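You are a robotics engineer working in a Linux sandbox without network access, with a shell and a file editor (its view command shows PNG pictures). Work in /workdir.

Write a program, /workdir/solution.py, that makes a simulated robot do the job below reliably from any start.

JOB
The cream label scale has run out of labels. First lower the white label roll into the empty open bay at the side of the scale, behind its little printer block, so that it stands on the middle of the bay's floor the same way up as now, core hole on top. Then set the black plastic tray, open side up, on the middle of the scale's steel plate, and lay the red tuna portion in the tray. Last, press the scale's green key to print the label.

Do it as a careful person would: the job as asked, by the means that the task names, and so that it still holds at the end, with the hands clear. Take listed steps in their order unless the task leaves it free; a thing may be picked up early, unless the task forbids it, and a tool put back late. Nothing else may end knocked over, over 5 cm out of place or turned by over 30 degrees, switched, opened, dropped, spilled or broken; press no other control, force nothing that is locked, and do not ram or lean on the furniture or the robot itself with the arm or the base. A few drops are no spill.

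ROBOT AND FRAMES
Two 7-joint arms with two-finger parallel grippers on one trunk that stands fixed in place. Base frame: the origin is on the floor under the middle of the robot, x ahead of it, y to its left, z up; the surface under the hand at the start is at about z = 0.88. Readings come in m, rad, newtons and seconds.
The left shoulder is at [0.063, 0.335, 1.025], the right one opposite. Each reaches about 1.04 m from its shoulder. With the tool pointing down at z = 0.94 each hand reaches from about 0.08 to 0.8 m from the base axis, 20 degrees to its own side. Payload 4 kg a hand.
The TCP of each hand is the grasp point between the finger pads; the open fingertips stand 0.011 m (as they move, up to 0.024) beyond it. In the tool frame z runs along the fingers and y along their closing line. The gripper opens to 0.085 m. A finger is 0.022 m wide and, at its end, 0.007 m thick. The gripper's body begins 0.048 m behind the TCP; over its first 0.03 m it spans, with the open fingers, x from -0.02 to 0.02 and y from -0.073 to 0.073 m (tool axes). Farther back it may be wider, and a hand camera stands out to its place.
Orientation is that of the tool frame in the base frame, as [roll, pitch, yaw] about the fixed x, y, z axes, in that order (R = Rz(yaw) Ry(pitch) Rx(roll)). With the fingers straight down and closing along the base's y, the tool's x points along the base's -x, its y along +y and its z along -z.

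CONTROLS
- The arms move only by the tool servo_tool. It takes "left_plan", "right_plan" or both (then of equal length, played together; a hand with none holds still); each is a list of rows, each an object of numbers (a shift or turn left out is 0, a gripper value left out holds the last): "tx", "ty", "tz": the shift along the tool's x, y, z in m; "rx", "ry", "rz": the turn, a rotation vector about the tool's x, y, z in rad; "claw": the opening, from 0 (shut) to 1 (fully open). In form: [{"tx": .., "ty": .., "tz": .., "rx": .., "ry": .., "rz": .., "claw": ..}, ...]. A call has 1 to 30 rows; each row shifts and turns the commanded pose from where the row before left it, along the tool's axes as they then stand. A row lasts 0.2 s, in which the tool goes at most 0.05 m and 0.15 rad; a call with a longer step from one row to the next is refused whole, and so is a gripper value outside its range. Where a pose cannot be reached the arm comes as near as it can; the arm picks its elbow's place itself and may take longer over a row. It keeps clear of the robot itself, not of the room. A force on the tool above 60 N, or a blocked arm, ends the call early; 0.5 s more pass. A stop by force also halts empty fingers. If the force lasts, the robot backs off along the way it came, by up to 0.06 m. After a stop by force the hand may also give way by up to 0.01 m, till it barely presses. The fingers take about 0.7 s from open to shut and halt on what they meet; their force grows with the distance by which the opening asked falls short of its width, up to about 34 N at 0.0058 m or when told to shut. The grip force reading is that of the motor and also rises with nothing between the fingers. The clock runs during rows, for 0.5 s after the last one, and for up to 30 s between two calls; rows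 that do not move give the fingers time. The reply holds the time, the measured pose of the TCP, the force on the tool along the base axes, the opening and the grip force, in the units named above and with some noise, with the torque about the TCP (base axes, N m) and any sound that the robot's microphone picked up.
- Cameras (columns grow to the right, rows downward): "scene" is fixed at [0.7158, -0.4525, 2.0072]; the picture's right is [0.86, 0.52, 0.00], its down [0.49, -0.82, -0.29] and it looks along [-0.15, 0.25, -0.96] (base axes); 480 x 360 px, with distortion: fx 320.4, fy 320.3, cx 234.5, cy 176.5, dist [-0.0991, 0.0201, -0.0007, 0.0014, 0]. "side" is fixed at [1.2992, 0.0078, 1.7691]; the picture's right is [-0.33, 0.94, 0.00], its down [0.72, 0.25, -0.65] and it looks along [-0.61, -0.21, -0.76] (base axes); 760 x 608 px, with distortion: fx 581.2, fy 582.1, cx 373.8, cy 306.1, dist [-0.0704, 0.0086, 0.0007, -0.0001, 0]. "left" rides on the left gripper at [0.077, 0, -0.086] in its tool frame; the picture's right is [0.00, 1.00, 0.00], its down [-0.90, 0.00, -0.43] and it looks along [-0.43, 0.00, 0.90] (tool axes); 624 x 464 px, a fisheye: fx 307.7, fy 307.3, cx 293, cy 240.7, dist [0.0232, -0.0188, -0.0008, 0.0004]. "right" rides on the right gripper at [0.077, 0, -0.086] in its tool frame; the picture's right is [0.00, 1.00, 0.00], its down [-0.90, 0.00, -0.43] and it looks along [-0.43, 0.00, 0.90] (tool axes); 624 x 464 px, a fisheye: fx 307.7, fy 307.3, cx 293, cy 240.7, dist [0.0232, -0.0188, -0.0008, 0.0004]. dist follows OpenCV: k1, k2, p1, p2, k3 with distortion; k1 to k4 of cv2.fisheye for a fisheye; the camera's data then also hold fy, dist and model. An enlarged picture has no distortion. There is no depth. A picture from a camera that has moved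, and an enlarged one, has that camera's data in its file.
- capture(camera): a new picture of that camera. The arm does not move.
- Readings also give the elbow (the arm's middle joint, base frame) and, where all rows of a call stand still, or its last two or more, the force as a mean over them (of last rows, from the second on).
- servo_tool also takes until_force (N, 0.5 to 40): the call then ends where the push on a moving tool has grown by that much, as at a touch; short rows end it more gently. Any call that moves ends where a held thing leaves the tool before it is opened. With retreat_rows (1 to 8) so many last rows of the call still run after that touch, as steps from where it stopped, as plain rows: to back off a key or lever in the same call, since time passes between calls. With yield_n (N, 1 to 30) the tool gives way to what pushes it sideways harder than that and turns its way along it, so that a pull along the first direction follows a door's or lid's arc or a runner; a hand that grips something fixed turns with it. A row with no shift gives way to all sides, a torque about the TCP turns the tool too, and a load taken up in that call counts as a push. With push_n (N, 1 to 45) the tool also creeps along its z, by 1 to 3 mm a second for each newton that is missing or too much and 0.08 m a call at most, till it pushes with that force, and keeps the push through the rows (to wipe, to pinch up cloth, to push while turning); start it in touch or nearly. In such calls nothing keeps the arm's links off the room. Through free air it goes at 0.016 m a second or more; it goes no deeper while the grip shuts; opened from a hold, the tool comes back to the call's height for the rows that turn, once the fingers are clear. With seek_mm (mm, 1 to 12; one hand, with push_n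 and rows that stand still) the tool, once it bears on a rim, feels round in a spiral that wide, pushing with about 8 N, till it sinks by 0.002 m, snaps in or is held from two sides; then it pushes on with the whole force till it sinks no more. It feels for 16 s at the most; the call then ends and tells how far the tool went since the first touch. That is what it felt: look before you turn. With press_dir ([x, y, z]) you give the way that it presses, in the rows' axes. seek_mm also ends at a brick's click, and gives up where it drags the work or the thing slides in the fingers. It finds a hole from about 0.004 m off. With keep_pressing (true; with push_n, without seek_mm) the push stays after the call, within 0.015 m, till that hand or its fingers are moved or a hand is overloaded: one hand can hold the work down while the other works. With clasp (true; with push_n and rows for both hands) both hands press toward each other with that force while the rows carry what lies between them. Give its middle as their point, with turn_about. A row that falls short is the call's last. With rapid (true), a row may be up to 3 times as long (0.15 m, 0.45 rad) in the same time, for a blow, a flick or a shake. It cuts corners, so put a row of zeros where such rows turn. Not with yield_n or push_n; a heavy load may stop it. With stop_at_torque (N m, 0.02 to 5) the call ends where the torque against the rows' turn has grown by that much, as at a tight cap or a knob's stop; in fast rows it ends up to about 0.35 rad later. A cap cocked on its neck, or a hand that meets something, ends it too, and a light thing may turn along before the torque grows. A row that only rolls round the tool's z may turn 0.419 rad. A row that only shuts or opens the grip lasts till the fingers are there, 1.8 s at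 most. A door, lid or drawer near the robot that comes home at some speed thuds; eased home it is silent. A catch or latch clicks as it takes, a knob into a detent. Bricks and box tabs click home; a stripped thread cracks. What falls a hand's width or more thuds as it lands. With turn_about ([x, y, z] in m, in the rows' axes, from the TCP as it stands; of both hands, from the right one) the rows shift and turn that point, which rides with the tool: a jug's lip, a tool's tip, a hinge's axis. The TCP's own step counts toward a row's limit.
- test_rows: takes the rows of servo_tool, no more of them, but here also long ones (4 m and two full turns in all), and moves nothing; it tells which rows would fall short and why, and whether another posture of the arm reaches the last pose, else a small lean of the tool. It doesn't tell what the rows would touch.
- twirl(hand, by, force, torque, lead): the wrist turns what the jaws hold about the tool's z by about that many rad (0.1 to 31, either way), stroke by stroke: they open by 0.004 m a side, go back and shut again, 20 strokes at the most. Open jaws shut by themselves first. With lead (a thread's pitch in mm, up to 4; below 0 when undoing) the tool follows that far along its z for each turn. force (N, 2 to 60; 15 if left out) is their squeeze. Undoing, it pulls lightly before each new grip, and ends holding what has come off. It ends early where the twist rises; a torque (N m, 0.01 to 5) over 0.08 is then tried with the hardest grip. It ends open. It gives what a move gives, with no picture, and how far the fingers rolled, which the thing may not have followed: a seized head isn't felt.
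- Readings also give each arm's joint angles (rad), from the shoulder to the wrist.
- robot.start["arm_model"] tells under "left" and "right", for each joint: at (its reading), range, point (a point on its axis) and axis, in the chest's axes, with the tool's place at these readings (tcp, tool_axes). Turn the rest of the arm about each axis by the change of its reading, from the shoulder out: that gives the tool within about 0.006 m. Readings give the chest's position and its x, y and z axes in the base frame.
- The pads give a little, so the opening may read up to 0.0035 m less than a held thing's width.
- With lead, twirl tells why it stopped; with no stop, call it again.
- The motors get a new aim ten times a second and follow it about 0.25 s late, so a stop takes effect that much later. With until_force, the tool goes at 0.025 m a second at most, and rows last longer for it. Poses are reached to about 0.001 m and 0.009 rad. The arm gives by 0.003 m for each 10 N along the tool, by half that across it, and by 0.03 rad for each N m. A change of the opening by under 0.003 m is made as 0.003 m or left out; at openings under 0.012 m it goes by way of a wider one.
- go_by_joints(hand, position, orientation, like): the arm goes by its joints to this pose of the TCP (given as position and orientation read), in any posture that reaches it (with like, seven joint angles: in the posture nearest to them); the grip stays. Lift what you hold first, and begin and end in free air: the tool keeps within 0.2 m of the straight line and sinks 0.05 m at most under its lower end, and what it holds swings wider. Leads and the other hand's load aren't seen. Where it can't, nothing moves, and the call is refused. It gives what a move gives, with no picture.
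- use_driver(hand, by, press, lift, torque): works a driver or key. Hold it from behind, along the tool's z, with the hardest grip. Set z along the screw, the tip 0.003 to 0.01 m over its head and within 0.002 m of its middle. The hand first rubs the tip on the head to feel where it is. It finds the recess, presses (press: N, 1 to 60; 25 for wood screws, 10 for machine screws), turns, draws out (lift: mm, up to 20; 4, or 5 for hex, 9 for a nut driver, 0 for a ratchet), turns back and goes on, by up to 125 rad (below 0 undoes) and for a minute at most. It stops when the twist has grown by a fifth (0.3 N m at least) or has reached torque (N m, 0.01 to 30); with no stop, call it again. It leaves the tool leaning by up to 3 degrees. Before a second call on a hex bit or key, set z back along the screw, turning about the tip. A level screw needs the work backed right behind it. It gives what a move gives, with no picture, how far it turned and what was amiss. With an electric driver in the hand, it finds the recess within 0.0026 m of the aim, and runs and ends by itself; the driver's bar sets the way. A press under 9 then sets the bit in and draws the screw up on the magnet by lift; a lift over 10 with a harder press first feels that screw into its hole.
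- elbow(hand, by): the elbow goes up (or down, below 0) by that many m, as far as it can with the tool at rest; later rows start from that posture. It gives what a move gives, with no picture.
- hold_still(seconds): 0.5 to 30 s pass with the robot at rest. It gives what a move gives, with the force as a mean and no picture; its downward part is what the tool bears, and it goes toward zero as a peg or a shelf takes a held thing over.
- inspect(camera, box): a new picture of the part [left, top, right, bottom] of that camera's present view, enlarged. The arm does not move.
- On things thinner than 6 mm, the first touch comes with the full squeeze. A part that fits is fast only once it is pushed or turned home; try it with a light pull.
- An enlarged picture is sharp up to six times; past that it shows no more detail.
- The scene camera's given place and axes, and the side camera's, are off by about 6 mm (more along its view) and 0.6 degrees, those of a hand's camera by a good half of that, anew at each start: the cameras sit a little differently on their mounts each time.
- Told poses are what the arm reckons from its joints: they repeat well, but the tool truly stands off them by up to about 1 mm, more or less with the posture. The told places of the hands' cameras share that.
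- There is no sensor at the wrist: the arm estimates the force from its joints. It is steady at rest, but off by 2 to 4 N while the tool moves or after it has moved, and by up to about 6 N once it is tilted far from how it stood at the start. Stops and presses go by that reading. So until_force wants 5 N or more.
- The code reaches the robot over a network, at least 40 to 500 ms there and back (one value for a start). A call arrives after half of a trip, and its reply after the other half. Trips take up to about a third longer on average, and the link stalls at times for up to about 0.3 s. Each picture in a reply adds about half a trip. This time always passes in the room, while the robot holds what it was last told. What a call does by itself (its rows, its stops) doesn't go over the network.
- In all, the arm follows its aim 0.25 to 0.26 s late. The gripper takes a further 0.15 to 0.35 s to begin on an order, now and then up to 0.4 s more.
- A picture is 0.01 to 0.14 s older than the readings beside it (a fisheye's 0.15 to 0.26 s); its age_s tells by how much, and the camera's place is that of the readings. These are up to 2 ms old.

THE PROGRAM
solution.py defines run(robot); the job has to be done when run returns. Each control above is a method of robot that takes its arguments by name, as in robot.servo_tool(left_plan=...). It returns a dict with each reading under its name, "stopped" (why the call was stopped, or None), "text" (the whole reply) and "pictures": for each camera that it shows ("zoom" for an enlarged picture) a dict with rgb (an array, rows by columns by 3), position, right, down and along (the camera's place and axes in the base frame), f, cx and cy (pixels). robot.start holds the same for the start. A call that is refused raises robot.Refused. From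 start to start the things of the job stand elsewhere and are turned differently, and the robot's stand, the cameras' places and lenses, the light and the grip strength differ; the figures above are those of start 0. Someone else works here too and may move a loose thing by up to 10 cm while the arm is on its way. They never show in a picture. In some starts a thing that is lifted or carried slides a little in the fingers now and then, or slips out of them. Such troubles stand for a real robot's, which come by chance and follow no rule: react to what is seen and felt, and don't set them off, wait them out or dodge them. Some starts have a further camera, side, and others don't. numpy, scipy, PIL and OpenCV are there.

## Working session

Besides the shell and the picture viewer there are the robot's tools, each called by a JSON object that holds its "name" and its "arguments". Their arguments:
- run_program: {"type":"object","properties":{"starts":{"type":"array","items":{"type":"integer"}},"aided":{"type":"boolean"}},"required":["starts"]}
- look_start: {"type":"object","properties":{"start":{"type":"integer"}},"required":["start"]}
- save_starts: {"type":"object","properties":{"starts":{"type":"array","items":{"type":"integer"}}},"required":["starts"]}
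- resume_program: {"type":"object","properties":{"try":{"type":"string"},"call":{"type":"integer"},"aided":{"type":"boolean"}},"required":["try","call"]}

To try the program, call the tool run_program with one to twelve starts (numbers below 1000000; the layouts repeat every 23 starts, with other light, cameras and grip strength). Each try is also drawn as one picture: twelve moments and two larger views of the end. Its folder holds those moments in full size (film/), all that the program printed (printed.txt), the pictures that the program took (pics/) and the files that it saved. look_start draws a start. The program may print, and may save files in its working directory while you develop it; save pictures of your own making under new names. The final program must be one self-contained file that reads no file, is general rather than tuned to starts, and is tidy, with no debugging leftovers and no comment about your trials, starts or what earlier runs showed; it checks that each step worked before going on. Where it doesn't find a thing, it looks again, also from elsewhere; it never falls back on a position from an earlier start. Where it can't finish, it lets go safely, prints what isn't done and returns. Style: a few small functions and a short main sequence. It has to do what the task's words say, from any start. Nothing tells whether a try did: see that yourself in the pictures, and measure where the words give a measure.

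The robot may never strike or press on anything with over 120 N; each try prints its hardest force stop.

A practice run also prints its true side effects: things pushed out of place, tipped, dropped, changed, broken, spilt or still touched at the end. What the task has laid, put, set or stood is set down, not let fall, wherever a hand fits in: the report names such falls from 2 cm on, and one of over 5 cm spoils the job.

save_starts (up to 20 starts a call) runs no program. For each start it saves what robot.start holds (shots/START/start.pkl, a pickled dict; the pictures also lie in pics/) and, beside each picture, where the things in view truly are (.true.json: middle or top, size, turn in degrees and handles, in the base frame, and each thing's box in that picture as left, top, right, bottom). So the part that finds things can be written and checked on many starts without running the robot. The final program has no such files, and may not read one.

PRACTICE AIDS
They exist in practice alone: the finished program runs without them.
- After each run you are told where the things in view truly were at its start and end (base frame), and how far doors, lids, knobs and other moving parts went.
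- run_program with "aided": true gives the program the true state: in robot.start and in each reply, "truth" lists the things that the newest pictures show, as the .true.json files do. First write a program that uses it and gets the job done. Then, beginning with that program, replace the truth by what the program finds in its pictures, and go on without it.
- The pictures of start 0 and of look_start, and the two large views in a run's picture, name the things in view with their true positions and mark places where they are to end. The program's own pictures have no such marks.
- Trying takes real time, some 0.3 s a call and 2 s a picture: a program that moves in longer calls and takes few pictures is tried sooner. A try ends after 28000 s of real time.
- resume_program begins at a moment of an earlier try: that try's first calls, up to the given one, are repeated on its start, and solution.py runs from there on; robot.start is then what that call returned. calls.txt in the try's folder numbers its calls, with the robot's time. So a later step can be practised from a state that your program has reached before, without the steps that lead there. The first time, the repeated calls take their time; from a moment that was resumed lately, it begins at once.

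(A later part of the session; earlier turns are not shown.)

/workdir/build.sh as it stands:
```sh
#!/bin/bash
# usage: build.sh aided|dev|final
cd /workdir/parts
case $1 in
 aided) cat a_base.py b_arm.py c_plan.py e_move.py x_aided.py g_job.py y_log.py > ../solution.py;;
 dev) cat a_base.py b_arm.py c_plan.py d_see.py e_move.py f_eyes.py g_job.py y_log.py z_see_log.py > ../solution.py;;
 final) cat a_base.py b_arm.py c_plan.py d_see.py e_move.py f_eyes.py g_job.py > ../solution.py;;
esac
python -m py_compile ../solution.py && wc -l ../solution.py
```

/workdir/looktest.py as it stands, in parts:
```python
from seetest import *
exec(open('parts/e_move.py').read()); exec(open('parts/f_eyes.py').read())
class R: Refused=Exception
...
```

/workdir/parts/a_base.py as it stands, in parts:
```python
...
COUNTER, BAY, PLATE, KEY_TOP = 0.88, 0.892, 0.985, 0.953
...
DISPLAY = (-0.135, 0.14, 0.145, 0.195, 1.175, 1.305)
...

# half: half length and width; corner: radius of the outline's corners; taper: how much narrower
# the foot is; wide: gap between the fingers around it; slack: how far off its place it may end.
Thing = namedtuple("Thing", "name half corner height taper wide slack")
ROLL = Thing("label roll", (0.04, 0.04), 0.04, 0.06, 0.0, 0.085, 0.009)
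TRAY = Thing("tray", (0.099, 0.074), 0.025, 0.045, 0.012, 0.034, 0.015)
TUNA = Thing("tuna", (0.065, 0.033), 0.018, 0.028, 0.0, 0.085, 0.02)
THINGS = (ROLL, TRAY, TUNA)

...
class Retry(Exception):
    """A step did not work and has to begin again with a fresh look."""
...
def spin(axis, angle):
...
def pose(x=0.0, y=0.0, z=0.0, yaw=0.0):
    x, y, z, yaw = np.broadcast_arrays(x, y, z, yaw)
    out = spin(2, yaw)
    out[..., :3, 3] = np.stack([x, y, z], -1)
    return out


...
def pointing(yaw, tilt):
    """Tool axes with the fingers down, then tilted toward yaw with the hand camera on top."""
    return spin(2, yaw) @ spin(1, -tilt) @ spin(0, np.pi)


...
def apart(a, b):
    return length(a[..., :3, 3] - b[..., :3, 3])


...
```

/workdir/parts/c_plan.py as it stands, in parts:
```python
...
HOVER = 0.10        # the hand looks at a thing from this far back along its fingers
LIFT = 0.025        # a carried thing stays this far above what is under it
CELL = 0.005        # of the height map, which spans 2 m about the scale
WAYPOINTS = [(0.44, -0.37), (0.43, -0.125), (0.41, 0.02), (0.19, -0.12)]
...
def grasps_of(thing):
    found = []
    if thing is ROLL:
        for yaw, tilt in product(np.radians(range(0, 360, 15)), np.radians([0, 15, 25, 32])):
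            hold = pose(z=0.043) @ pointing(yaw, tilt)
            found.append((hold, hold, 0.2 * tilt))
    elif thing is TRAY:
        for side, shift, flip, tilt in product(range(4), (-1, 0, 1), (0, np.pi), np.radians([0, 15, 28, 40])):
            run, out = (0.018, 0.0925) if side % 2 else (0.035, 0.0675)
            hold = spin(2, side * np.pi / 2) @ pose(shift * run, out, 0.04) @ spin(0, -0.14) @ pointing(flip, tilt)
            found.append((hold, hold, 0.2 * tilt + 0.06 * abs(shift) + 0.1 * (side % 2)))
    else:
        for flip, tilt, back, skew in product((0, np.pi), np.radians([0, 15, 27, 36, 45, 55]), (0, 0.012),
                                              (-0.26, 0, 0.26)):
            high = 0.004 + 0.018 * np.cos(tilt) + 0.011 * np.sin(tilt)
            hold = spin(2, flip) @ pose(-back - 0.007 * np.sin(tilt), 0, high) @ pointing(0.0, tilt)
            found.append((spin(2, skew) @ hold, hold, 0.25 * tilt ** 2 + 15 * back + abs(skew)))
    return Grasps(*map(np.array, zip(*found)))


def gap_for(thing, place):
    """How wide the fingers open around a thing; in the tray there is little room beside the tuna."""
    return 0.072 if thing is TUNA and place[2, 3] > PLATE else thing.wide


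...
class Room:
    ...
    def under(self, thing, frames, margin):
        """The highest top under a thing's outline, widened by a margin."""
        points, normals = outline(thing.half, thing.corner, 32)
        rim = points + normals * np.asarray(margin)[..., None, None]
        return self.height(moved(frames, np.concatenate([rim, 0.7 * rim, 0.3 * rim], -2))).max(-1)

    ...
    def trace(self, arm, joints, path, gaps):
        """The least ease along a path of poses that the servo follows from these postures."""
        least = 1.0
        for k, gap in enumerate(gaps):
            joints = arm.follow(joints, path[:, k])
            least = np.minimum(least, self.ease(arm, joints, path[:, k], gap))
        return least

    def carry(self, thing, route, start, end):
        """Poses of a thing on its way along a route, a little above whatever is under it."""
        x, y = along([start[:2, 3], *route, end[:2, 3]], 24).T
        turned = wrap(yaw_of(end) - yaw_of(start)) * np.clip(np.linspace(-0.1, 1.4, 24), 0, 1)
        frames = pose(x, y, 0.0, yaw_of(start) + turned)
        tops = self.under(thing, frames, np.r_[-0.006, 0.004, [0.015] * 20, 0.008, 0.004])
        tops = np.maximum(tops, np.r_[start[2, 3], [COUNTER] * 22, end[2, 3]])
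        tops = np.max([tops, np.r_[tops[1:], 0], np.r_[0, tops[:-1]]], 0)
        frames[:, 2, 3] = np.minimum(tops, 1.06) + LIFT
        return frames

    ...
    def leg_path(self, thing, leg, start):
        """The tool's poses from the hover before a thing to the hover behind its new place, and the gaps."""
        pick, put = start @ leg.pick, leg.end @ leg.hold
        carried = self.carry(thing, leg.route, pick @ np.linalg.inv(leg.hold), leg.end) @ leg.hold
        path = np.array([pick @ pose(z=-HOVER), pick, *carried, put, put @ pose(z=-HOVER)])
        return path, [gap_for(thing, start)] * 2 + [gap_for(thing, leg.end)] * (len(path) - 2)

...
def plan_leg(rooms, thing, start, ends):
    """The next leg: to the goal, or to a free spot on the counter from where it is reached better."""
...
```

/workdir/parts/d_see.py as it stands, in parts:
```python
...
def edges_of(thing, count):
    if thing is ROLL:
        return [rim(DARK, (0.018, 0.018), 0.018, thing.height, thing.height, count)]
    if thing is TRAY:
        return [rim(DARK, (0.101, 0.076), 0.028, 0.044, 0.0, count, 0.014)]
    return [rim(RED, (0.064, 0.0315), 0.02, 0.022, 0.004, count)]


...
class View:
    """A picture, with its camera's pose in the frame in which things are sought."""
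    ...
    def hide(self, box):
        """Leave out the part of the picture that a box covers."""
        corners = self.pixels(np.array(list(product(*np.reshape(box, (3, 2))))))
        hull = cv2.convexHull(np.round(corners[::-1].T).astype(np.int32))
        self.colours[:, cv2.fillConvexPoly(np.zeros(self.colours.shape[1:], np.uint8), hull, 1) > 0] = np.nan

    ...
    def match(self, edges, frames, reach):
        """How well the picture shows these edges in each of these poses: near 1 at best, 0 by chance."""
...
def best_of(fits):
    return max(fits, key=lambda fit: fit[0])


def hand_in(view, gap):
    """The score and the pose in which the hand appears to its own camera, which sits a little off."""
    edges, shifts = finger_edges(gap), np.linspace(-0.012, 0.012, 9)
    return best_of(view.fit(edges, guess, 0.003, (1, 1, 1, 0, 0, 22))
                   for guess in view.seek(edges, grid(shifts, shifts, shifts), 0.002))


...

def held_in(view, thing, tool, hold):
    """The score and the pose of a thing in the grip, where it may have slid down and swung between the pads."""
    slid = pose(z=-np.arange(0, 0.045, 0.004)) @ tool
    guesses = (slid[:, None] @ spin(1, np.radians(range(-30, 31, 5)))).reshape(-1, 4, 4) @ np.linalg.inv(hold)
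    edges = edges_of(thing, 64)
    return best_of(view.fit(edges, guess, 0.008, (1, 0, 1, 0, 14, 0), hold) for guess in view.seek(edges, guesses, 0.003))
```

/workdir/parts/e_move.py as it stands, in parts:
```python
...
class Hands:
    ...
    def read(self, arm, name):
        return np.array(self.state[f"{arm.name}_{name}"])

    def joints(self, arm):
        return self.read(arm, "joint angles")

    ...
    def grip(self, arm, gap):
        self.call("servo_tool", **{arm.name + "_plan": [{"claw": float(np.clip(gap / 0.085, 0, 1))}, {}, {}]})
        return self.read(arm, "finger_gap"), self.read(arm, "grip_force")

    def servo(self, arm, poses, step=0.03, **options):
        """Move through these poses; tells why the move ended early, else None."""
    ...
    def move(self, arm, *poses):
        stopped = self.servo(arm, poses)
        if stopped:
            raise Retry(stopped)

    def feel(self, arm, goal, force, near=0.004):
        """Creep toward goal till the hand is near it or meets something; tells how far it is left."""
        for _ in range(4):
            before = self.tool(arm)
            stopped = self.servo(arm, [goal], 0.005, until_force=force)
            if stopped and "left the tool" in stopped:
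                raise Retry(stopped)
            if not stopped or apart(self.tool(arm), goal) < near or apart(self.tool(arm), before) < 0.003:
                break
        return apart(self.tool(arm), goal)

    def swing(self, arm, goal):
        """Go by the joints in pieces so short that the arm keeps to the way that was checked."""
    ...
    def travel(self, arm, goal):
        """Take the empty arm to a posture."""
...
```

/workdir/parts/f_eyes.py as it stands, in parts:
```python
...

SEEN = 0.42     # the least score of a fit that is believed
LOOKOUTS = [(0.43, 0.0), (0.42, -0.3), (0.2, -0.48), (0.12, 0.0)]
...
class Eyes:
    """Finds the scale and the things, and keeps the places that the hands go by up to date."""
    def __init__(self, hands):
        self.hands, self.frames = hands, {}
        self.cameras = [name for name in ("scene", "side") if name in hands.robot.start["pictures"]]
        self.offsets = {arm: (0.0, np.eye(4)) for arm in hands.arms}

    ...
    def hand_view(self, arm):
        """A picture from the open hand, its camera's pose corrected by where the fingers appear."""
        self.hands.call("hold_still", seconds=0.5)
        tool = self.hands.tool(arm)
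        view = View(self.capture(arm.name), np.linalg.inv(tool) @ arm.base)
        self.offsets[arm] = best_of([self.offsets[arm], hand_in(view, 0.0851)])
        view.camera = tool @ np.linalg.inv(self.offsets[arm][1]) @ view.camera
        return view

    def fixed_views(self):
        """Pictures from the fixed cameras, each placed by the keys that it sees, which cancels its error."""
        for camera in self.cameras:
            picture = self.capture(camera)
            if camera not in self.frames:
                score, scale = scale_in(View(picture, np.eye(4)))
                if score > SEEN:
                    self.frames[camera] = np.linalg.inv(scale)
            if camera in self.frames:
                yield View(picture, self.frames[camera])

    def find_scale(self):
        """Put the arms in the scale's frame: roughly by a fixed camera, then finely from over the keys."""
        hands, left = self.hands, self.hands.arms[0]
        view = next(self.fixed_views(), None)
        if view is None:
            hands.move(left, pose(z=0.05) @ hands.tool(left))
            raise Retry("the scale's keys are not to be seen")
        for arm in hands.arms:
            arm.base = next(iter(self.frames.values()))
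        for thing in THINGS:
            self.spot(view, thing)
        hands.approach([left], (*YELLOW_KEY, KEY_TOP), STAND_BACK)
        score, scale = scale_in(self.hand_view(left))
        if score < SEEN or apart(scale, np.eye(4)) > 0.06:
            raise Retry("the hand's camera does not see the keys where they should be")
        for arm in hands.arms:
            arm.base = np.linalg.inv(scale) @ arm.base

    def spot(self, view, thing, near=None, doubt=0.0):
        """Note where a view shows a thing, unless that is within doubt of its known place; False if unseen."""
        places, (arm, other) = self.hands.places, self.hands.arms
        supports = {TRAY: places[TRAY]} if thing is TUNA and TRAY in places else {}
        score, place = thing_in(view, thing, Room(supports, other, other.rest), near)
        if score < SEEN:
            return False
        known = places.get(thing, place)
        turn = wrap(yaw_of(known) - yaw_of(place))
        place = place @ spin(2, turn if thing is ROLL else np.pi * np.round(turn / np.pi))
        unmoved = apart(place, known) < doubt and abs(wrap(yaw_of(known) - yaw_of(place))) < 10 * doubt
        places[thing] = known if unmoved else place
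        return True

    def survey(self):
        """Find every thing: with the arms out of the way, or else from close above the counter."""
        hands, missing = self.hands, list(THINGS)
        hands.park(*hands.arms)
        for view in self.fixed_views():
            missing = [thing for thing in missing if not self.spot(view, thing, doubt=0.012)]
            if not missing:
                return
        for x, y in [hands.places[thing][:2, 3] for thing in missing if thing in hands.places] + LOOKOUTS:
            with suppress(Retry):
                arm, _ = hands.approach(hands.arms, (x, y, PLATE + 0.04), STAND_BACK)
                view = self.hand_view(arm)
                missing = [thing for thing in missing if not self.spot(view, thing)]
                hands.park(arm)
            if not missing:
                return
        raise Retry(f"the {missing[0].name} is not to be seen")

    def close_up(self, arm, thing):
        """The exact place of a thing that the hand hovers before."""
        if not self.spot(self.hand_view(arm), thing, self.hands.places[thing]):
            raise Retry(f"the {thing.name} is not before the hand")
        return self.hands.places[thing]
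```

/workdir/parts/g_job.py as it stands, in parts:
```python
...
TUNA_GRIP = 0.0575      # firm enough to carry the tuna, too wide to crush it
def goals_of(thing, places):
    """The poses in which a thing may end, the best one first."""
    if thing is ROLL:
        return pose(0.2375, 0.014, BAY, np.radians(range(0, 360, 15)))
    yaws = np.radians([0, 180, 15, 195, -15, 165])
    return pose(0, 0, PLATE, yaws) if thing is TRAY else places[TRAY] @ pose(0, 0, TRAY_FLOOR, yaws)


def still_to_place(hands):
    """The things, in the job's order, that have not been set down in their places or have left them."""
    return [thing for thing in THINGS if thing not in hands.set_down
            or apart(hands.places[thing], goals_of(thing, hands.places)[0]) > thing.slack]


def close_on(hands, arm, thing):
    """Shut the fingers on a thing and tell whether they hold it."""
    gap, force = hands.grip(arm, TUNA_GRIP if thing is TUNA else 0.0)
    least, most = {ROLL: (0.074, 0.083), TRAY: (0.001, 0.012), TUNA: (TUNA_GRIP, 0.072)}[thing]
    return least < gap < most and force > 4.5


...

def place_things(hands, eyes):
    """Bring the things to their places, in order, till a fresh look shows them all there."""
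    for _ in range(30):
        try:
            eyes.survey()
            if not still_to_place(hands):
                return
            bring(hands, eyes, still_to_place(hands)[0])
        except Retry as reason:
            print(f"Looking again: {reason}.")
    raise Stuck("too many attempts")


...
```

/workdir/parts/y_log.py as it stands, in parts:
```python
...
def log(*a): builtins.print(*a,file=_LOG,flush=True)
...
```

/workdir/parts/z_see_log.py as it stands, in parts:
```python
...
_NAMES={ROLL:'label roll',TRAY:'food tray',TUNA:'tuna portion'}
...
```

```bash
cd /workdir && python - <<'EOF'
def sub(p,pairs):
    s=open(p).read()
    for a,b in pairs:
        assert s.count(a)==1,(p,a,s.count(a))
        s=s.replace(a,b)
    open(p,'w').write(s)
sub('parts/a_base.py',[('''# half: half length and width; corner: radius of the outline's corners; taper: how much narrower
# the foot is; wide: gap between the fingers around it; slack: how far off its place it may end.
Thing = namedtuple("Thing", "name half corner height taper wide slack")
ROLL = Thing("label roll", (0.04, 0.04), 0.04, 0.06, 0.0, 0.085, 0.009)
TRAY = Thing("tray", (0.099, 0.074), 0.025, 0.045, 0.012, 0.034, 0.015)
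TUNA = Thing("tuna", (0.065, 0.033), 0.018, 0.028, 0.0, 0.085, 0.02)
''','''# half: half length and width; corner: radius of the outline's corners; sure: least score of a fit that is
# believed; wide: gap of the fingers around it; held: range of their gap on it; lift: how high it is carried
# over what is under it; slack: how far off its place it may end.
Thing = namedtuple("Thing", "name half corner height sure wide held lift slack")
ROLL = Thing("label roll", (0.04, 0.04), 0.04, 0.06, 0.66, 0.085, (0.072, 0.083), 0.02, 0.009)
TRAY = Thing("tray", (0.099, 0.074), 0.025, 0.045, 0.42, 0.034, (0.001, 0.012), 0.025, 0.015)
TUNA = Thing("tuna", (0.065, 0.033), 0.018, 0.028, 0.42, 0.085, (0.0585, 0.07), 0.032, 0.02)
''')])
sub('parts/c_plan.py',[('''LIFT = 0.025        # a carried thing stays this far above what is under it
''',''),
('''        for yaw, tilt in product(np.radians(range(0, 360, 15)), np.radians([0, 15, 25, 32])):
            hold = pose(z=0.043) @ pointing(yaw, tilt)
            found.append((hold, hold, 0.2 * tilt))
''','''        for yaw, tilt, high in product(np.radians(range(0, 360, 15)), np.radians([0, 15, 25, 32]), (0, 0.01)):
            hold = pose(z=0.03 + 0.025 * tilt ** 2 + high) @ pointing(yaw, tilt)
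            found.append((hold, hold, 0.3 * tilt + 20 * high))
'''),
("np.minimum(tops, 1.06) + LIFT","np.minimum(tops, 1.06) + thing.lift")])
s=open('parts/d_see.py').read()
s=s[:s.index('def held_in')]+'''def slide_in(view, thing, tool, hold):
    """How far a held thing seems to hang below its pose in the grip; it may also have swung between the pads."""
    slides, swings = (a.ravel() for a in np.meshgrid(np.arange(-0.005, 0.045, 0.001), np.radians(range(-24, 25, 2))))
    guesses = pose(z=-slides) @ tool @ spin(1, swings) @ np.linalg.inv(hold)
    scores = [view.match(edges_of(thing, 64), guesses, reach) for reach in (0.002, 0.005)]
    return slides[(np.mean(scores, 0) - 0.2 * abs(swings)).argmax()]
'''
open('parts/d_see.py','w').write(s)
sub('parts/f_eyes.py',[
("SEEN = 0.42     # the least score of a fit that is believed","KEYS_SURE = 0.42    # the least score of a fit to the keys that is believed"),
('''        self.hands, self.frames = hands, {}
''','''        self.hands, self.frames, self.mirages = hands, {}, []
'''),
('''        """A picture from the open hand, its camera's pose corrected by where the fingers appear."""''','''        """A picture from the hand, its camera's pose corrected by where the open fingers appear."""'''),
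('''        self.offsets[arm] = best_of([self.offsets[arm], hand_in(view, 0.0851)])
''','''        if self.hands.read(arm, "finger_gap") > 0.0845:
            self.offsets[arm] = best_of([self.offsets[arm], hand_in(view, 0.0851)])
'''),
("                if score > SEEN:","                if score > KEYS_SURE:"),
("        if score < SEEN or apart(scale","        if score < KEYS_SURE or apart(scale"),
('''                yield View(picture, self.frames[camera])
''','''                view = View(picture, self.frames[camera])
                view.hide(DISPLAY)
                yield view
'''),
('''        if score < SEEN:
            return False
''','''        if score < thing.sure or doubt and any(t is thing and apart(p, place) < doubt for t, p in self.mirages):
            return False
'''),
('''            missing = [thing for thing in missing if not self.spot(view, thing, doubt=0.012)]
''','''            missing = [thing for thing in missing if not self.spot(view, thing, hands.places.get(thing), 0.03)
                       and not self.spot(view, thing, None, 0.03)]
'''),
('''        if not self.spot(self.hand_view(arm), thing, self.hands.places[thing]):
            raise Retry(f"the {thing.name} is not before the hand")
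        return self.hands.places[thing]
''','''        if not self.spot(self.hand_view(arm), thing, self.hands.places[thing]):
            self.mirages.append((thing, self.hands.places[thing]))
            raise Retry(f"the {thing.name} is not before the hand")
        return self.hands.places[thing]

    def slide(self, arm, thing, hold):
        return slide_in(self.hand_view(arm), thing, self.hands.tool(arm), hold)
''')])
s=open('parts/g_job.py').read()
a=s.index('def close_on'); b=s.index('def place_things')
s=s[:a]+'''def holds(hands, arm, thing):
    return thing.held[0] < hands.read(arm, "finger_gap") < thing.held[1]


def aim(hands, eyes, leg, thing):
    """Steer the hand to just before the thing by its own camera; tells the path from the grip to the new place."""
    for back in (0.085, 0.05):
        place, room = eyes.close_up(leg.arm, thing), hands.room(leg.arm, thing)
        if thing not in still_to_place(hands):
            raise Retry(f"the {thing.name} is in its place after all")
        path, gaps = room.leg_path(thing, leg, place)
        if room.trace(leg.arm, hands.joints(leg.arm)[None], path[None], gaps)[0] < 0.08:
            raise Retry(f"the {thing.name} lies elsewhere than planned for")
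        hands.move(leg.arm, path[1] @ pose(z=-back))
    return path[1:-2]


def take(hands, arm, thing, goal, gap):
    """Feel the way down around the thing and grip it."""
    if gap < 0.085:
        hands.grip(arm, gap)
    if hands.feel(arm, goal, 7) > 0.007:
        raise Retry(f"the fingers met something above the {thing.name}")
    hands.set_down.discard(thing)
    hands.grip(arm, TUNA_GRIP if thing is TUNA else 0.0)
    if not holds(hands, arm, thing) or hands.read(arm, "grip_force") < 4.5:
        raise Retry(f"the {thing.name} is not in the grip")


def may_land(hands, leg, thing):
    """Whether the held thing can be set straight down on the bare counter."""
    tool, room = hands.tool(leg.arm), hands.room(leg.arm, thing)
    place = tool @ np.linalg.inv(leg.hold)
    down = pose(z=COUNTER - place[2, 3]) @ tool
    return (room.under(thing, place, 0.008) < COUNTER + 0.002
            and room.trace(leg.arm, hands.joints(leg.arm)[None], down[None, None], [thing.wide])[0] > 0.1)


def carry(hands, eyes, leg, thing, path):
    """Carry the thing with an eye on it: higher if it slides in the fingers, no farther if the grip has failed."""
    arm, sag, here = leg.arm, 0.0, 0
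    seated, firm = eyes.slide(arm, thing, leg.hold), hands.read(arm, "grip_force")
    for k, rise in enumerate(np.diff(path[:, 2, 3], prepend=0)):
        if rise > 0.01 or k == here + 6 or k == len(path) - 1:
            hands.move(arm, *pose(z=sag) @ path[here:k + 1])
            sag, here = max(eyes.slide(arm, thing, leg.hold) - seated, 0), k
            failed = sag > 0.011 or hands.read(arm, "grip_force") < 0.6 * firm
            if not holds(hands, arm, thing) or failed and may_land(hands, leg, thing):
                raise Retry(f"the {thing.name} has slipped")


def lower(hands, leg, thing):
    """Lower the held thing till what is under it bears it."""
    tool = hands.tool(leg.arm)
    place = tool @ np.linalg.inv(leg.hold)
    drop = pose(z=max(hands.room(leg.arm, thing).under(thing, place, 0.0), COUNTER) - place[2, 3])
    hands.places[thing] = drop @ place
    hands.feel(leg.arm, pose(z=-0.003) @ drop @ tool, 6, near=0.007)


def let_go(hands, arm, gap):
    hands.grip(arm, gap)
    hands.servo(arm, [hands.tool(arm) @ pose(z=-0.04)], 0.005, until_force=12)
    hands.servo(arm, [hands.tool(arm) @ pose(z=0.04 - HOVER)])
    hands.grip(arm, 0.085)


def bring(hands, eyes, thing):
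    """Take a thing to its place, or to a spot from where it can be taken there, and see where it stands."""
    rooms = {arm: hands.room(arm, thing) for arm in hands.arms}
    leg = plan_leg(rooms, thing, hands.places[thing], goals_of(thing, hands.places))
    if leg is None:
        raise Retry(f"no way to handle the {thing.name} where it lies")
    hands.travel(leg.arm, leg.joints)
    path = aim(hands, eyes, leg, thing)
    try:
        take(hands, leg.arm, thing, path[0], gap_for(thing, hands.places[thing]))
        carry(hands, eyes, leg, thing, path[1:])
    finally:
        if holds(hands, leg.arm, thing):
            lower(hands, leg, thing)
        let_go(hands, leg.arm, gap_for(thing, hands.places[thing]))
    hands.set_down.add(thing)
    eyes.close_up(leg.arm, thing)


'''+s[b:]
open('parts/g_job.py','w').write(s)
sub('parts/e_move.py',[('''            if stopped and "left the tool" in stopped:
                raise Retry(stopped)
''',''),
('''            if not stopped or apart(self.tool(arm), goal) < near or apart(self.tool(arm), before) < 0.003:
''','''            if not stopped or apart(self.tool(arm), goal) < near or apart(self.tool(arm), before) < 0.003:
'''),
('''{}, {}]})
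        return self.read(arm, "finger_gap"), self.read(arm, "grip_force")
''','''{}, {}]})
''')])
open('parts/z_see_log.py','a').write('''_slide=Eyes.slide
def _sl(self,arm,thing,hold):
    r=_slide(self,arm,thing,hold); h=self.hands; t={t['name']:t for t in h.state.get('truth',[])}.get(_NAMES[thing]); extra=''
    if t:
        N=h.tool(arm)@np.linalg.inv(hold); extra=f"true {(((arm.base@[*t['centre'],1])-N@[0,0,thing.height/2,1])[:3]*1000).round()} tilt {t['tilt']}"
    log(f"SLIDE {thing.name} {r*1000:.0f} {extra}"); return r
Eyes.slide=_sl
''')
EOF
grep -n "left the tool" -h runs/02*/log.txt | cut -c1-330 | head -8; ./build.sh dev; cat plantest.py | head -40
```

```text
114:81 t=156 servo r 10  [ 0.443 -0.177  1.051] F [-0.4 -0.2 -1.7] gap 0.0 26.5 q [ 0.06  0.73 -1.23  1.53  1.38  1.07 -1.05] dq=0.01 arm_clear=0.070 stopped in row 10 (right hand): the held thing left the tool; the commanded 
119:## Looking again: stopped in row 10 (right hand): the held thing left the tool; the commanded pose is now the measured one.
41:28 t=56 servo l 11 6 [0.233 0.015 0.979] F [ 2.6 -0.6  2.4] gap 0.0 29.0 q [ 0.14  0.59  0.    1.25  0.    1.28 -2.5 ] dq=0.11 arm_clear=0.076 stopped in row 1 (left hand): the held thing left the tool; the commanded p 
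46:## Looking again: stopped in row 1 (left hand): the held thing left the tool; the commanded pose is now the measured one.
47:30 t=56 servo l 7  [0.276 0.014 0.986] F [-1.8  0.2 -1.3] gap 0.0353 1.8 q [ 0.14  0.5  -0.02  1.4   0.01  1.25 -2.51] dq=0.16 arm_clear=0.106 stopped in row 4 (left hand): the held thing left the tool; the commanded p 
54:## Looking again: stopped in row 4 (left hand): the held thing left the tool; the commanded pose is now the measured one.
65:42 t=83 servo r 8  [0.343 0.126 0.985] F [2.  0.1 0.9] gap 0.0541 2.3 q [ 0.27  0.36 -0.02  1.61  0.01  1.16  1.27] dq=0.07 arm_clear=0.054 stopped in row 5 (right hand): the held thing left the tool; the commanded  
72:## Looking again: stopped in row 5 (right hand): the held thing left the tool; the commanded pose is now the measured one.
1050 ../solution.py
import sys,time; sys.path.insert(0,'/workdir')
exec(''.join(open(f'/workdir/parts/{n}.py').read() for n in ['a_base','b_arm','c_plan']))
from dev import truth,start,scale_frame
NAMES={ROLL:'label roll',TRAY:'food tray',TUNA:'tuna portion'}
def setup(s):
    st=start(s); T=truth(s); o,R=scale_frame(s); B=np.linalg.inv(rigid(R,o))
    arms=[Arm(st,h) for h in('left','right')]
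    for a in arms: a.base=B
    pl={t:B@pose(*T[n]['centre'][:2],COUNTER,np.radians(T[n]['yaw'])) for t,n in NAMES.items()}
    return st,arms,pl
def goals(t,pl):
    if t is ROLL: return pose(0.2375,0.014,BAY,np.radians(range(0,360,15)))
    if t is TRAY: return pose(0,0,PLATE,np.radians([0,180,15,195,-15,165]))
    return pl[TRAY]@pose(0,0,TRAY_FLOOR,np.radians([0,180,15,195,-15,165]))
def desc(l,st):
    P=st@l.pick; z=P[:3,2]
    return f"{l.arm.name[0]} w={l.worth:.2f} tilt={np.degrees(np.arccos(-z[2])):.0f} az={np.degrees(yaw_of(P)):.0f} turn={np.degrees(wrap(yaw_of(l.end)-yaw_of(st))):.0f} end=({l.end[0,3]:.2f},{l.end[1,3]:.2f},{np.degrees(yaw_of(l.end)):.0f}) via={[WAYPOINTS.index(r) for r in l.route]} q={l.joints.round(1)}"
def why(room,arm,q,goal,gap):
    room_=np.minimum(q-arm.limits[:,0],arm.limits[:,1]-q)/[.6,.4,.6,.3,.6,.15,.5]
    c,r,w=arm.balls(q,gap); free=np.array([box_distance(moved(np.linalg.inv(f),c),b) for f,b in room.solids]); e=(free.min(0)-r)/w; i=e.argmin()
    return f"q={q.round(2)} lim j{room_.argmin()+1} {room_.min():.2f} elbow {(q[3]-.15)/.5:.2f} wrist {(abs(q[5])-.1)/.5:.2f} err {apart(arm.chain(q)[0],goal):.4f} ball {i} solid {free[:,i].argmin()} e={e[i]:.2f} at {c[i].round(3)} clear {room.clearance(arm,q[None],gap)[0]:.2f}"
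def explain(room,l,t,st):
    path,gaps=room.leg_path(t,l,st); q=l.joints; out=[]
    for k,(P,g) in enumerate(zip(path,gaps)):
        q=l.arm.follow(q,P); out.append((room.ease(l.arm,q[None],P,g)[0],k,why(room,l.arm,q,P,g)))
    return '      worst %.2f step %d %s'%min(out)
if __name__=='__main__':
  rng=np.random.default_rng(0)
  for s in map(int,sys.argv[1:]):
    st,arms,pl=setup(s); print('start',s)
    for t in THINGS:
        for k in range(3):
            t0=time.time()
            rooms={a:Room({u:p for u,p in pl.items() if u is not t},b,b.rest) for a,b in(arms,arms[::-1])}
            l=plan_leg(rooms,t,pl[t],goals(t,pl))
            if not l: print('  ',t.name,'NONE'); pl[t]=goals(t,pl)[0]; break
            print('  ',t.name[:5],desc(l,pl[t]),f'{time.time()-t0:.1f}s')
            if l.worth<0.55: print(explain(rooms[l.arm],l,t,pl[t]))
            pl[t]=l.end
            if l.end[2,3]>COUNTER: break
```

```bash
cd /workdir && cat > ed.py <<'EOF'
def sub(p,pairs):
    p='/workdir/parts/'+p; s=open(p).read()
    for a,b in pairs:
        assert s.count(a)==1,(p,a,s.count(a))
        s=s.replace(a,b)
    open(p,'w').write(s)
EOF
python - <<'EOF'
from ed import sub
sub('e_move.py',[('''            if not stopped or apart(self.tool(arm), goal) < near or apart(self.tool(arm), before) < 0.003:
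                break
''','''            left, gone = apart(self.tool(arm), goal), apart(self.tool(arm), before)
            if not stopped or "left the tool" in stopped or left < near or gone < 0.003:
                break
'''),('''                break
        return apart(self.tool(arm), goal)
''','''                break
        return left
''')])
sub('a_base.py',[("(0.0585, 0.07)","(0.058, 0.07)")])
sub('g_job.py',[('''    hands.feel(leg.arm, pose(z=-0.003) @ drop @ tool, 6, near=0.007)
''','''    hands.feel(leg.arm, pose(z=-0.003) @ drop @ tool, 6, near=0.007)
    if holds(hands, leg.arm, thing):
        hands.set_down.add(thing)
'''),('''    hands.set_down.add(thing)
    eyes.close_up(leg.arm, thing)
''','''    eyes.close_up(leg.arm, thing)
''')])
EOF
./build.sh dev; grep -h "gap 0.05[0-9]* " runs/019*/log.txt runs/02*/log.txt | grep -o "gap 0.05[0-9]* [0-9.]*" | sort | uniq -c | head -20; time python plantest.py 0 1 3 6 2>&1 | grep -v worst | cut -c1-150
```

```text
1052 ../solution.py
      2 gap 0.0541 2.3
      2 gap 0.0573 0.4
      2 gap 0.0587 3.5
      1 gap 0.0589 6.0
      1 gap 0.0589 6.3
      1 gap 0.0589 6.6
      2 gap 0.059 3.4
      2 gap 0.059 3.7
      2 gap 0.059 3.8
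      1 gap 0.059 4.3
      1 gap 0.0592 6.7
      1 gap 0.0592 6.9
      2 gap 0.0592 7.0
      2 gap 0.0595 12.8
      1 gap 0.0595 13.2
      1 gap 0.0595 13.6
      1 gap 0.0595 13.7
      1 gap 0.0595 14.2
      2 gap 0.0595 6.7
      1 gap 0.0595 7.4
start 0
   label l w=0.30 tilt=32 az=136 turn=-1 end=(0.42,0.02,75) via=[] q=[ 0.8  0.5 -0.   1.5 -0.5  0.8  1. ] 9.1s
   label r w=0.96 tilt=0 az=30 turn=0 end=(0.24,0.01,75) via=[] q=[-0.   0.5 -0.8  1.5  0.4  1.3  2. ] 2.8s
   tray l w=0.93 tilt=8 az=168 turn=-78 end=(0.45,-0.20,90) via=[] q=[0.7 0.6 0.  1.2 0.1 1.4 0.3] 5.8s
   tray r w=0.57 tilt=41 az=-83 turn=-75 end=(0.00,0.00,15) via=[] q=[-0.   0.8 -1.4  1.8  1.6  1.  -1.1] 0.3s
   tuna l w=0.33 tilt=55 az=170 turn=-5 end=(0.43,0.08,150) via=[0, 1] q=[ 0.2  1.   0.5  1.  -1.5  1.1  1.7] 8.7s
   tuna r w=0.55 tilt=27 az=-30 turn=-150 end=(0.00,0.00,-0) via=[] q=[-0.7  0.5 -0.9  1.7 -0.1  1.1  1.6] 0.3s
start 1
   label l w=0.39 tilt=32 az=134 turn=1 end=(0.42,0.02,165) via=[] q=[ 0.7  0.2  0.   1.9 -0.7  0.7  1.4] 4.6s
   label r w=0.96 tilt=0 az=30 turn=0 end=(0.24,0.01,165) via=[] q=[ 0.2  0.6 -0.7  1.3  0.4  1.4  2. ] 3.1s
   tray r w=0.57 tilt=41 az=-161 turn=-41 end=(0.00,0.00,-15) via=[] q=[ 0.5  0.9 -1.1  1.3  1.5  1.6 -2.1] 0.2s
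   tuna l w=0.80 tilt=27 az=-99 turn=-111 end=(0.42,0.02,-30) via=[] q=[-0.   0.9 -0.6  0.9  0.8  1.2 -1.1] 7.6s
   tuna r w=0.42 tilt=27 az=-30 turn=-150 end=(0.00,0.00,-180) via=[] q=[-0.3  0.6 -0.8  1.5 -0.1  1.1  1.4] 0.3s
start 3
   label l w=0.98 tilt=0 az=49 turn=-19 end=(0.24,0.01,0) via=[2] q=[-0.2  0.2  0.   1.7 -0.   1.2  2.5] 2.7s
   tray l w=0.74 tilt=29 az=-45 turn=-131 end=(0.00,0.00,0) via=[0, 3] q=[-0.7  0.7 -0.6  1.2  0.9  1.6 -2.3] 0.3s
   tuna l w=0.79 tilt=36 az=-100 turn=-80 end=(0.00,0.00,0) via=[3] q=[-1.8  0.4 -1.2  2.   1.3  0.7 -1.5] 0.2s
start 6
   label r w=0.95 tilt=0 az=-25 turn=-5 end=(0.24,0.01,150) via=[] q=[-0.2  0.5 -1.   1.6  0.4  1.3  1.1] 2.3s
   tray l w=0.95 tilt=8 az=-59 turn=-61 end=(0.45,-0.20,60) via=[] q=[ 0.3  0.6 -0.   1.1  0.   1.3 -1.7] 5.0s
   tray r w=0.40 tilt=41 az=-127 turn=-75 end=(0.00,0.00,-15) via=[3] q=[ 0.1  0.6 -0.8  1.7  1.2  0.6 -1.4] 0.2s
   tuna l w=0.70 tilt=55 az=-85 turn=-35 end=(0.45,-0.20,60) via=[] q=[ 0.1  1.  -0.5  1.   1.5  1.2 -1.8] 7.4s
   tuna r w=0.32 tilt=36 az=-120 turn=-60 end=(0.00,0.00,0) via=[3] q=[ 0.2  0.9 -1.2  1.5  1.5  1.2 -1.4] 6.7s
real	1m8.396s
user	1m3.829s
sys	0m3.454s
```

{"name": "run_program", "arguments": {"starts": [0,3,6,49,72,9], "aided": true}}

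```text
start 0: the program ran to its end; ended at 549 s after 323 calls; force stops 0; side effects: none; picture: runs/022_start0/film.png
truly, at the start (base frame, m): label roll middle [0.393, -0.246, 0.91], turned -149.0 degrees; label roll bay top [0.603, -0.235, 0.892], turned 135.0 degrees; food tray middle [0.569, 0.052, 0.902], turned -57.0 degrees; label scale plate top [0.778, -0.396, 0.985], turned 135.0 degrees; tuna portion middle [0.887, 0.035, 0.894], turned -70.0 degrees; label scale print key middle [0.845, -0.152, 0.946], slid to -0.0 (shut 0.0, open 0.005)
truly, at the end (base frame, m): label roll middle [0.601, -0.239, 0.922], turned -167.0 degrees; label roll bay top [0.603, -0.235, 0.892], turned 135.0 degrees; food tray middle [0.779, -0.397, 1.007], turned 120.0 degrees; label scale plate top [0.778, -0.396, 0.985], turned 135.0 degrees; tuna portion middle [0.776, -0.396, 1.003], turned 133.0 degrees; label scale print key middle [0.845, -0.152, 0.946], slid to -0.0 (shut 0.0, open 0.005)
truly, parts that move: label scale print key slides from 0 (shut) to 5 (open) mm: -0 at the start, -0 to 5 on the way, -0 at the end; label scale tare key slides from 0 (shut) to 5 (open) mm: -0 at the start, -0 to -0 on the way, -0 at the end; label scale pan slides from -3 (shut) to 9 (open) mm: -0 at the start, -0 to 0.3 on the way, 0.1 at the end; label scale clam key slides from 0 (shut) to 5 (open) mm: -0 at the start, -0 to -0 on the way, -0 at the end; label scale salmon key slides from 0 (shut) to 5 (open) mm: -0 at the start, -0 to -0 on the way, -0 at the end; label scale bass key slides from 0 (shut) to 5 (open) mm: -0 at the start, -0 to -0 on the way, -0 at the end; label scale octopus key slides from 0 (shut) to 5 (open) mm: -0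 at the start, -0 to -0 on the way, -0 at the end; label scale prawn key slides from 0 (shut) to 5 (open) mm: -0 at the start, -0 to -0 on the way, -0 at the end

start 3: the program ran to its end; ended at 259 s after 151 calls; force stops 0; side effects: none; picture: runs/022_start3/film.png
truly, at the start (base frame, m): label roll middle [0.431, 0.42, 0.91], turned -161.0 degrees; label roll bay top [0.593, 0.26, 0.892], turned 180.0 degrees; food tray middle [0.544, 0.738, 0.902], turned -49.0 degrees; label scale plate top [0.83, 0.27, 0.985], turned 180.0 degrees; tuna portion middle [0.288, 0.838, 0.894], turned -100.0 degrees; label scale print key middle [0.705, 0.49, 0.946], slid to -0.0 (shut 0.0, open 0.005)
truly, at the end (base frame, m): label roll middle [0.594, 0.255, 0.922], turned 175.0 degrees; food tray middle [0.832, 0.268, 1.007], turned -180.0 degrees; label scale plate top [0.83, 0.27, 0.985], turned 180.0 degrees; tuna portion middle [0.832, 0.267, 1.003], turned 179.0 degrees; label scale print key middle [0.705, 0.49, 0.946], slid to -0.0 (shut 0.0, open 0.005)
truly, parts that move: label scale print key slides from 0 (shut) to 5 (open) mm: -0 at the start, -0 to 4.7 on the way, -0 at the end; label scale tare key slides from 0 (shut) to 5 (open) mm: -0 at the start, -0 to -0 on the way, -0 at the end; label scale salmon key slides from 0 (shut) to 5 (open) mm: -0 at the start, -0 to -0 on the way, -0 at the end; label scale clam key slides from 0 (shut) to 5 (open) mm: -0 at the start, -0 to -0 on the way, -0 at the end; label scale octopus key slides from 0 (shut) to 5 (open) mm: -0 at the start, -0 to -0 on the way, -0 at the end; label scale bass key slides from 0 (shut) to 5 (open) mm: -0 at the start, -0 to -0 on the way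, -0 at the end; label scale pan slides from -3 (shut) to 9 (open) mm: -0 at the start, -0 to 0.1 on the way, 0.1 at the end; label scale sole key slides from 0 (shut) to 5 (open) mm: -0 at the start, -0 to -0 on the way, -0 at the end

start 6: the program ran to its end; ended at 522 s after 290 calls; force stops 0; side effects: none; picture: runs/022_start6/film.png
truly, at the start (base frame, m): label roll middle [0.438, -0.159, 0.91], turned -70.0 degrees; label roll bay top [0.639, -0.2, 0.892], turned 135.0 degrees; food tray middle [0.692, 0.118, 0.902], turned -104.0 degrees; label scale plate top [0.813, -0.36, 0.985], turned 135.0 degrees; tuna portion middle [0.896, 0.431, 0.894], turned -130.0 degrees; label scale print key middle [0.88, -0.116, 0.946], slid to -0.0 (shut 0.0, open 0.005)
truly, at the end (base frame, m): label roll middle [0.634, -0.201, 0.922], turned -65.0 degrees; label roll bay top [0.639, -0.2, 0.892], turned 135.0 degrees; food tray middle [0.81, -0.361, 1.007], turned 150.0 degrees; label scale plate top [0.813, -0.36, 0.985], turned 135.0 degrees; tuna portion middle [0.81, -0.366, 1.003], turned -31.0 degrees; label scale print key middle [0.88, -0.116, 0.946], slid to -0.0 (shut 0.0, open 0.005)
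truly, parts that move: label scale print key slides from 0 (shut) to 5 (open) mm: -0 at the start, -0 to 4.8 on the way, -0 at the end; label scale tare key slides from 0 (shut) to 5 (open) mm: -0 at the start, -0 to -0 on the way, -0 at the end; label scale pan slides from -3 (shut) to 9 (open) mm: -0 at the start, -0 to 0.1 on the way, 0.1 at the end; label scale clam key slides from 0 (shut) to 5 (open) mm: -0 at the start, -0 to -0 on the way, -0 at the end; label scale salmon key slides from 0 (shut) to 5 (open) mm: -0 at the start, -0 to -0 on the way, -0 at the end; label scale bass key slides from 0 (shut) to 5 (open) mm: -0 at the start, -0 to -0 on the way, -0 at the end; label scale octopus key slides from 0 (shut) to 5 (open) mm: -0 at the start, -0 to -0 on the way, -0 at the end; label scale prawn key slides from 0 (shut) to 5 (open) mm: -0 at the start, -0 to -0 on the way, -0 at the end
solution.py:1010: RuntimeWarning: invalid value encountered in arccos
  log(f"PLAN {thing.name} from {start[:3,3]} {np.degrees(yaw_of(start)):.0f}: {l.arm.name} w={l.worth:.2f} tilt={np.degrees(np.arccos(-P[2,2])):.0f} az={np.degrees(yaw_of(P)):.0f} end={l.end[:3,3]} {np.degrees(yaw_of(l.end)):.0f} via={l.route} q={l.joints.round(1)} {_time.time()-t0:.1f}s")

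start 49: the program ran to its end; ended at 233 s after 146 calls; force stops 0; side effects: none; picture: runs/022_start49/film.png
truly, at the start (base frame, m): label roll middle [0.431, 0.42, 0.91], turned -161.0 degrees; label roll bay top [0.593, 0.26, 0.892], turned 180.0 degrees; food tray middle [0.544, 0.738, 0.902], turned -49.0 degrees; label scale plate top [0.83, 0.27, 0.985], turned 180.0 degrees; tuna portion middle [0.288, 0.838, 0.894], turned -100.0 degrees; label scale print key middle [0.705, 0.49, 0.946], slid to -0.0 (shut 0.0, open 0.005)
truly, at the end (base frame, m): label roll middle [0.594, 0.258, 0.922], turned 173.0 degrees; label roll bay top [0.593, 0.26, 0.892], turned 180.0 degrees; food tray middle [0.829, 0.27, 1.007], turned -180.0 degrees; label scale plate top [0.83, 0.27, 0.985], turned 180.0 degrees; tuna portion middle [0.83, 0.272, 1.003], turned 180.0 degrees; label scale print key middle [0.705, 0.49, 0.946], slid to -0.0 (shut 0.0, open 0.005)
truly, parts that move: label scale print key slides from 0 (shut) to 5 (open) mm: -0 at the start, -0 to 5 on the way, -0 at the end; label scale tare key slides from 0 (shut) to 5 (open) mm: -0 at the start, -0 to -0 on the way, -0 at the end; label scale salmon key slides from 0 (shut) to 5 (open) mm: -0 at the start, -0 to -0 on the way, -0 at the end; label scale clam key slides from 0 (shut) to 5 (open) mm: -0 at the start, -0 to -0 on the way, -0 at the end; label scale pan slides from -3 (shut) to 9 (open) mm: -0 at the start, -0 to 0.4 on the way, 0.1 at the end; label scale bass key slides from 0 (shut) to 5 (open) mm: -0 at the start, -0 to -0 on the way, -0 at the end; label scale octopus key slides from 0 (shut) to 5 (open) mm: -0 at the start, -0 to -0 on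 the way, -0 at the end; label scale prawn key slides from 0 (shut) to 5 (open) mm: -0 at the start, -0 to -0 on the way, -0 at the end

start 72: the program ran to its end; ended at 356 s after 193 calls; force stops 0; side effects: none; picture: runs/022_start72/film.png
truly, at the start (base frame, m): label roll middle [0.431, 0.42, 0.91], turned -161.0 degrees; label roll bay top [0.593, 0.26, 0.892], turned 180.0 degrees; food tray middle [0.544, 0.738, 0.902], turned -49.0 degrees; label scale plate top [0.83, 0.27, 0.985], turned 180.0 degrees; tuna portion middle [0.288, 0.838, 0.894], turned -100.0 degrees; label scale print key middle [0.705, 0.49, 0.946], slid to -0.0 (shut 0.0, open 0.005)
truly, at the end (base frame, m): label roll middle [0.592, 0.254, 0.922], turned -175.0 degrees; label roll bay top [0.593, 0.26, 0.892], turned 180.0 degrees; food tray middle [0.829, 0.268, 1.007], turned 180.0 degrees; label scale plate top [0.83, 0.27, 0.985], turned 180.0 degrees; tuna portion middle [0.829, 0.269, 1.003], turned 180.0 degrees; label scale print key middle [0.705, 0.49, 0.946], slid to -0.0 (shut 0.0, open 0.005)
truly, parts that move: label scale print key slides from 0 (shut) to 5 (open) mm: -0 at the start, -0 to 5 on the way, -0 at the end; label scale tare key slides from 0 (shut) to 5 (open) mm: -0 at the start, -0 to -0 on the way, -0 at the end; label scale clam key slides from 0 (shut) to 5 (open) mm: -0 at the start, -0 to -0 on the way, -0 at the end; label scale salmon key slides from 0 (shut) to 5 (open) mm: -0 at the start, -0 to -0 on the way, -0 at the end; label scale pan slides from -3 (shut) to 9 (open) mm: -0 at the start, -0 to 0.2 on the way, 0.1 at the end; label scale bass key slides from 0 (shut) to 5 (open) mm: -0 at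 the start, -0 to -0 on the way, -0 at the end; label scale octopus key slides from 0 (shut) to 5 (open) mm: -0 at the start, -0 to -0 on the way, -0 at the end; label scale prawn key slides from 0 (shut) to 5 (open) mm: -0 at the start, -0 to -0 on the way, -0 at the end
solution.py:1010: RuntimeWarning: invalid value encountered in arccos
  log(f"PLAN {thing.name} from {start[:3,3]} {np.degrees(yaw_of(start)):.0f}: {l.arm.name} w={l.worth:.2f} tilt={np.degrees(np.arccos(-P[2,2])):.0f} az={np.degrees(yaw_of(P)):.0f} end={l.end[:3,3]} {np.degrees(yaw_of(l.end)):.0f} via={l.route} q={l.joints.round(1)} {_time.time()-t0:.1f}s")

start 9: the program ran to its end; ended at 242 s after 139 calls; force stops 0; side effects: none; picture: runs/022_start9/film.png
truly, at the start (base frame, m): label roll middle [0.367, 0.169, 0.91], turned -53.0 degrees; label roll bay top [0.593, 0.31, 0.892], turned 180.0 degrees; food tray middle [0.446, 0.566, 0.902], turned -25.0 degrees; label scale plate top [0.83, 0.32, 0.985], turned 180.0 degrees; tuna portion middle [0.639, 0.803, 0.894], turned 72.0 degrees; label scale print key middle [0.705, 0.54, 0.946], slid to -0.0 (shut 0.0, open 0.005)
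truly, at the end (base frame, m): label roll middle [0.593, 0.306, 0.922], turned 23.0 degrees; label roll bay top [0.593, 0.31, 0.892], turned 180.0 degrees; food tray middle [0.829, 0.321, 1.007], turned 0.0 degrees; label scale plate top [0.83, 0.32, 0.985], turned 180.0 degrees; tuna portion middle [0.831, 0.319, 1.003], turned -1.0 degrees; label scale print key middle [0.705, 0.54, 0.946], slid to -0.0 (shut 0.0, open 0.005)
truly, parts that move: label scale print key slides from 0 (shut) to 5 (open) mm: -0 at the start, -0 to 5 on the way, -0 at the end; label scale tare key slides from 0 (shut) to 5 (open) mm: -0 at the start, -0 to -0 on the way, -0 at the end; label scale clam key slides from 0 (shut) to 5 (open) mm: -0 at the start, -0 to -0 on the way, -0 at the end; label scale pan slides from -3 (shut) to 9 (open) mm: -0 at the start, -0 to 0.1 on the way, 0.1 at the end; label scale salmon key slides from 0 (shut) to 5 (open) mm: -0 at the start, -0 to -0 on the way, -0 at the end; label scale bass key slides from 0 (shut) to 5 (open) mm: -0 at the start, -0 to -0 on the way, -0 at the end; label scale octopus key slides from 0 (shut) to 5 (open) mm: -0 at the start, -0 to -0 on the way, -0 at the end; label scale prawn key slides from 0 (shut) to 5 (open) mm: -0 at the start, -0 to -0 on the way, -0 at the end
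```

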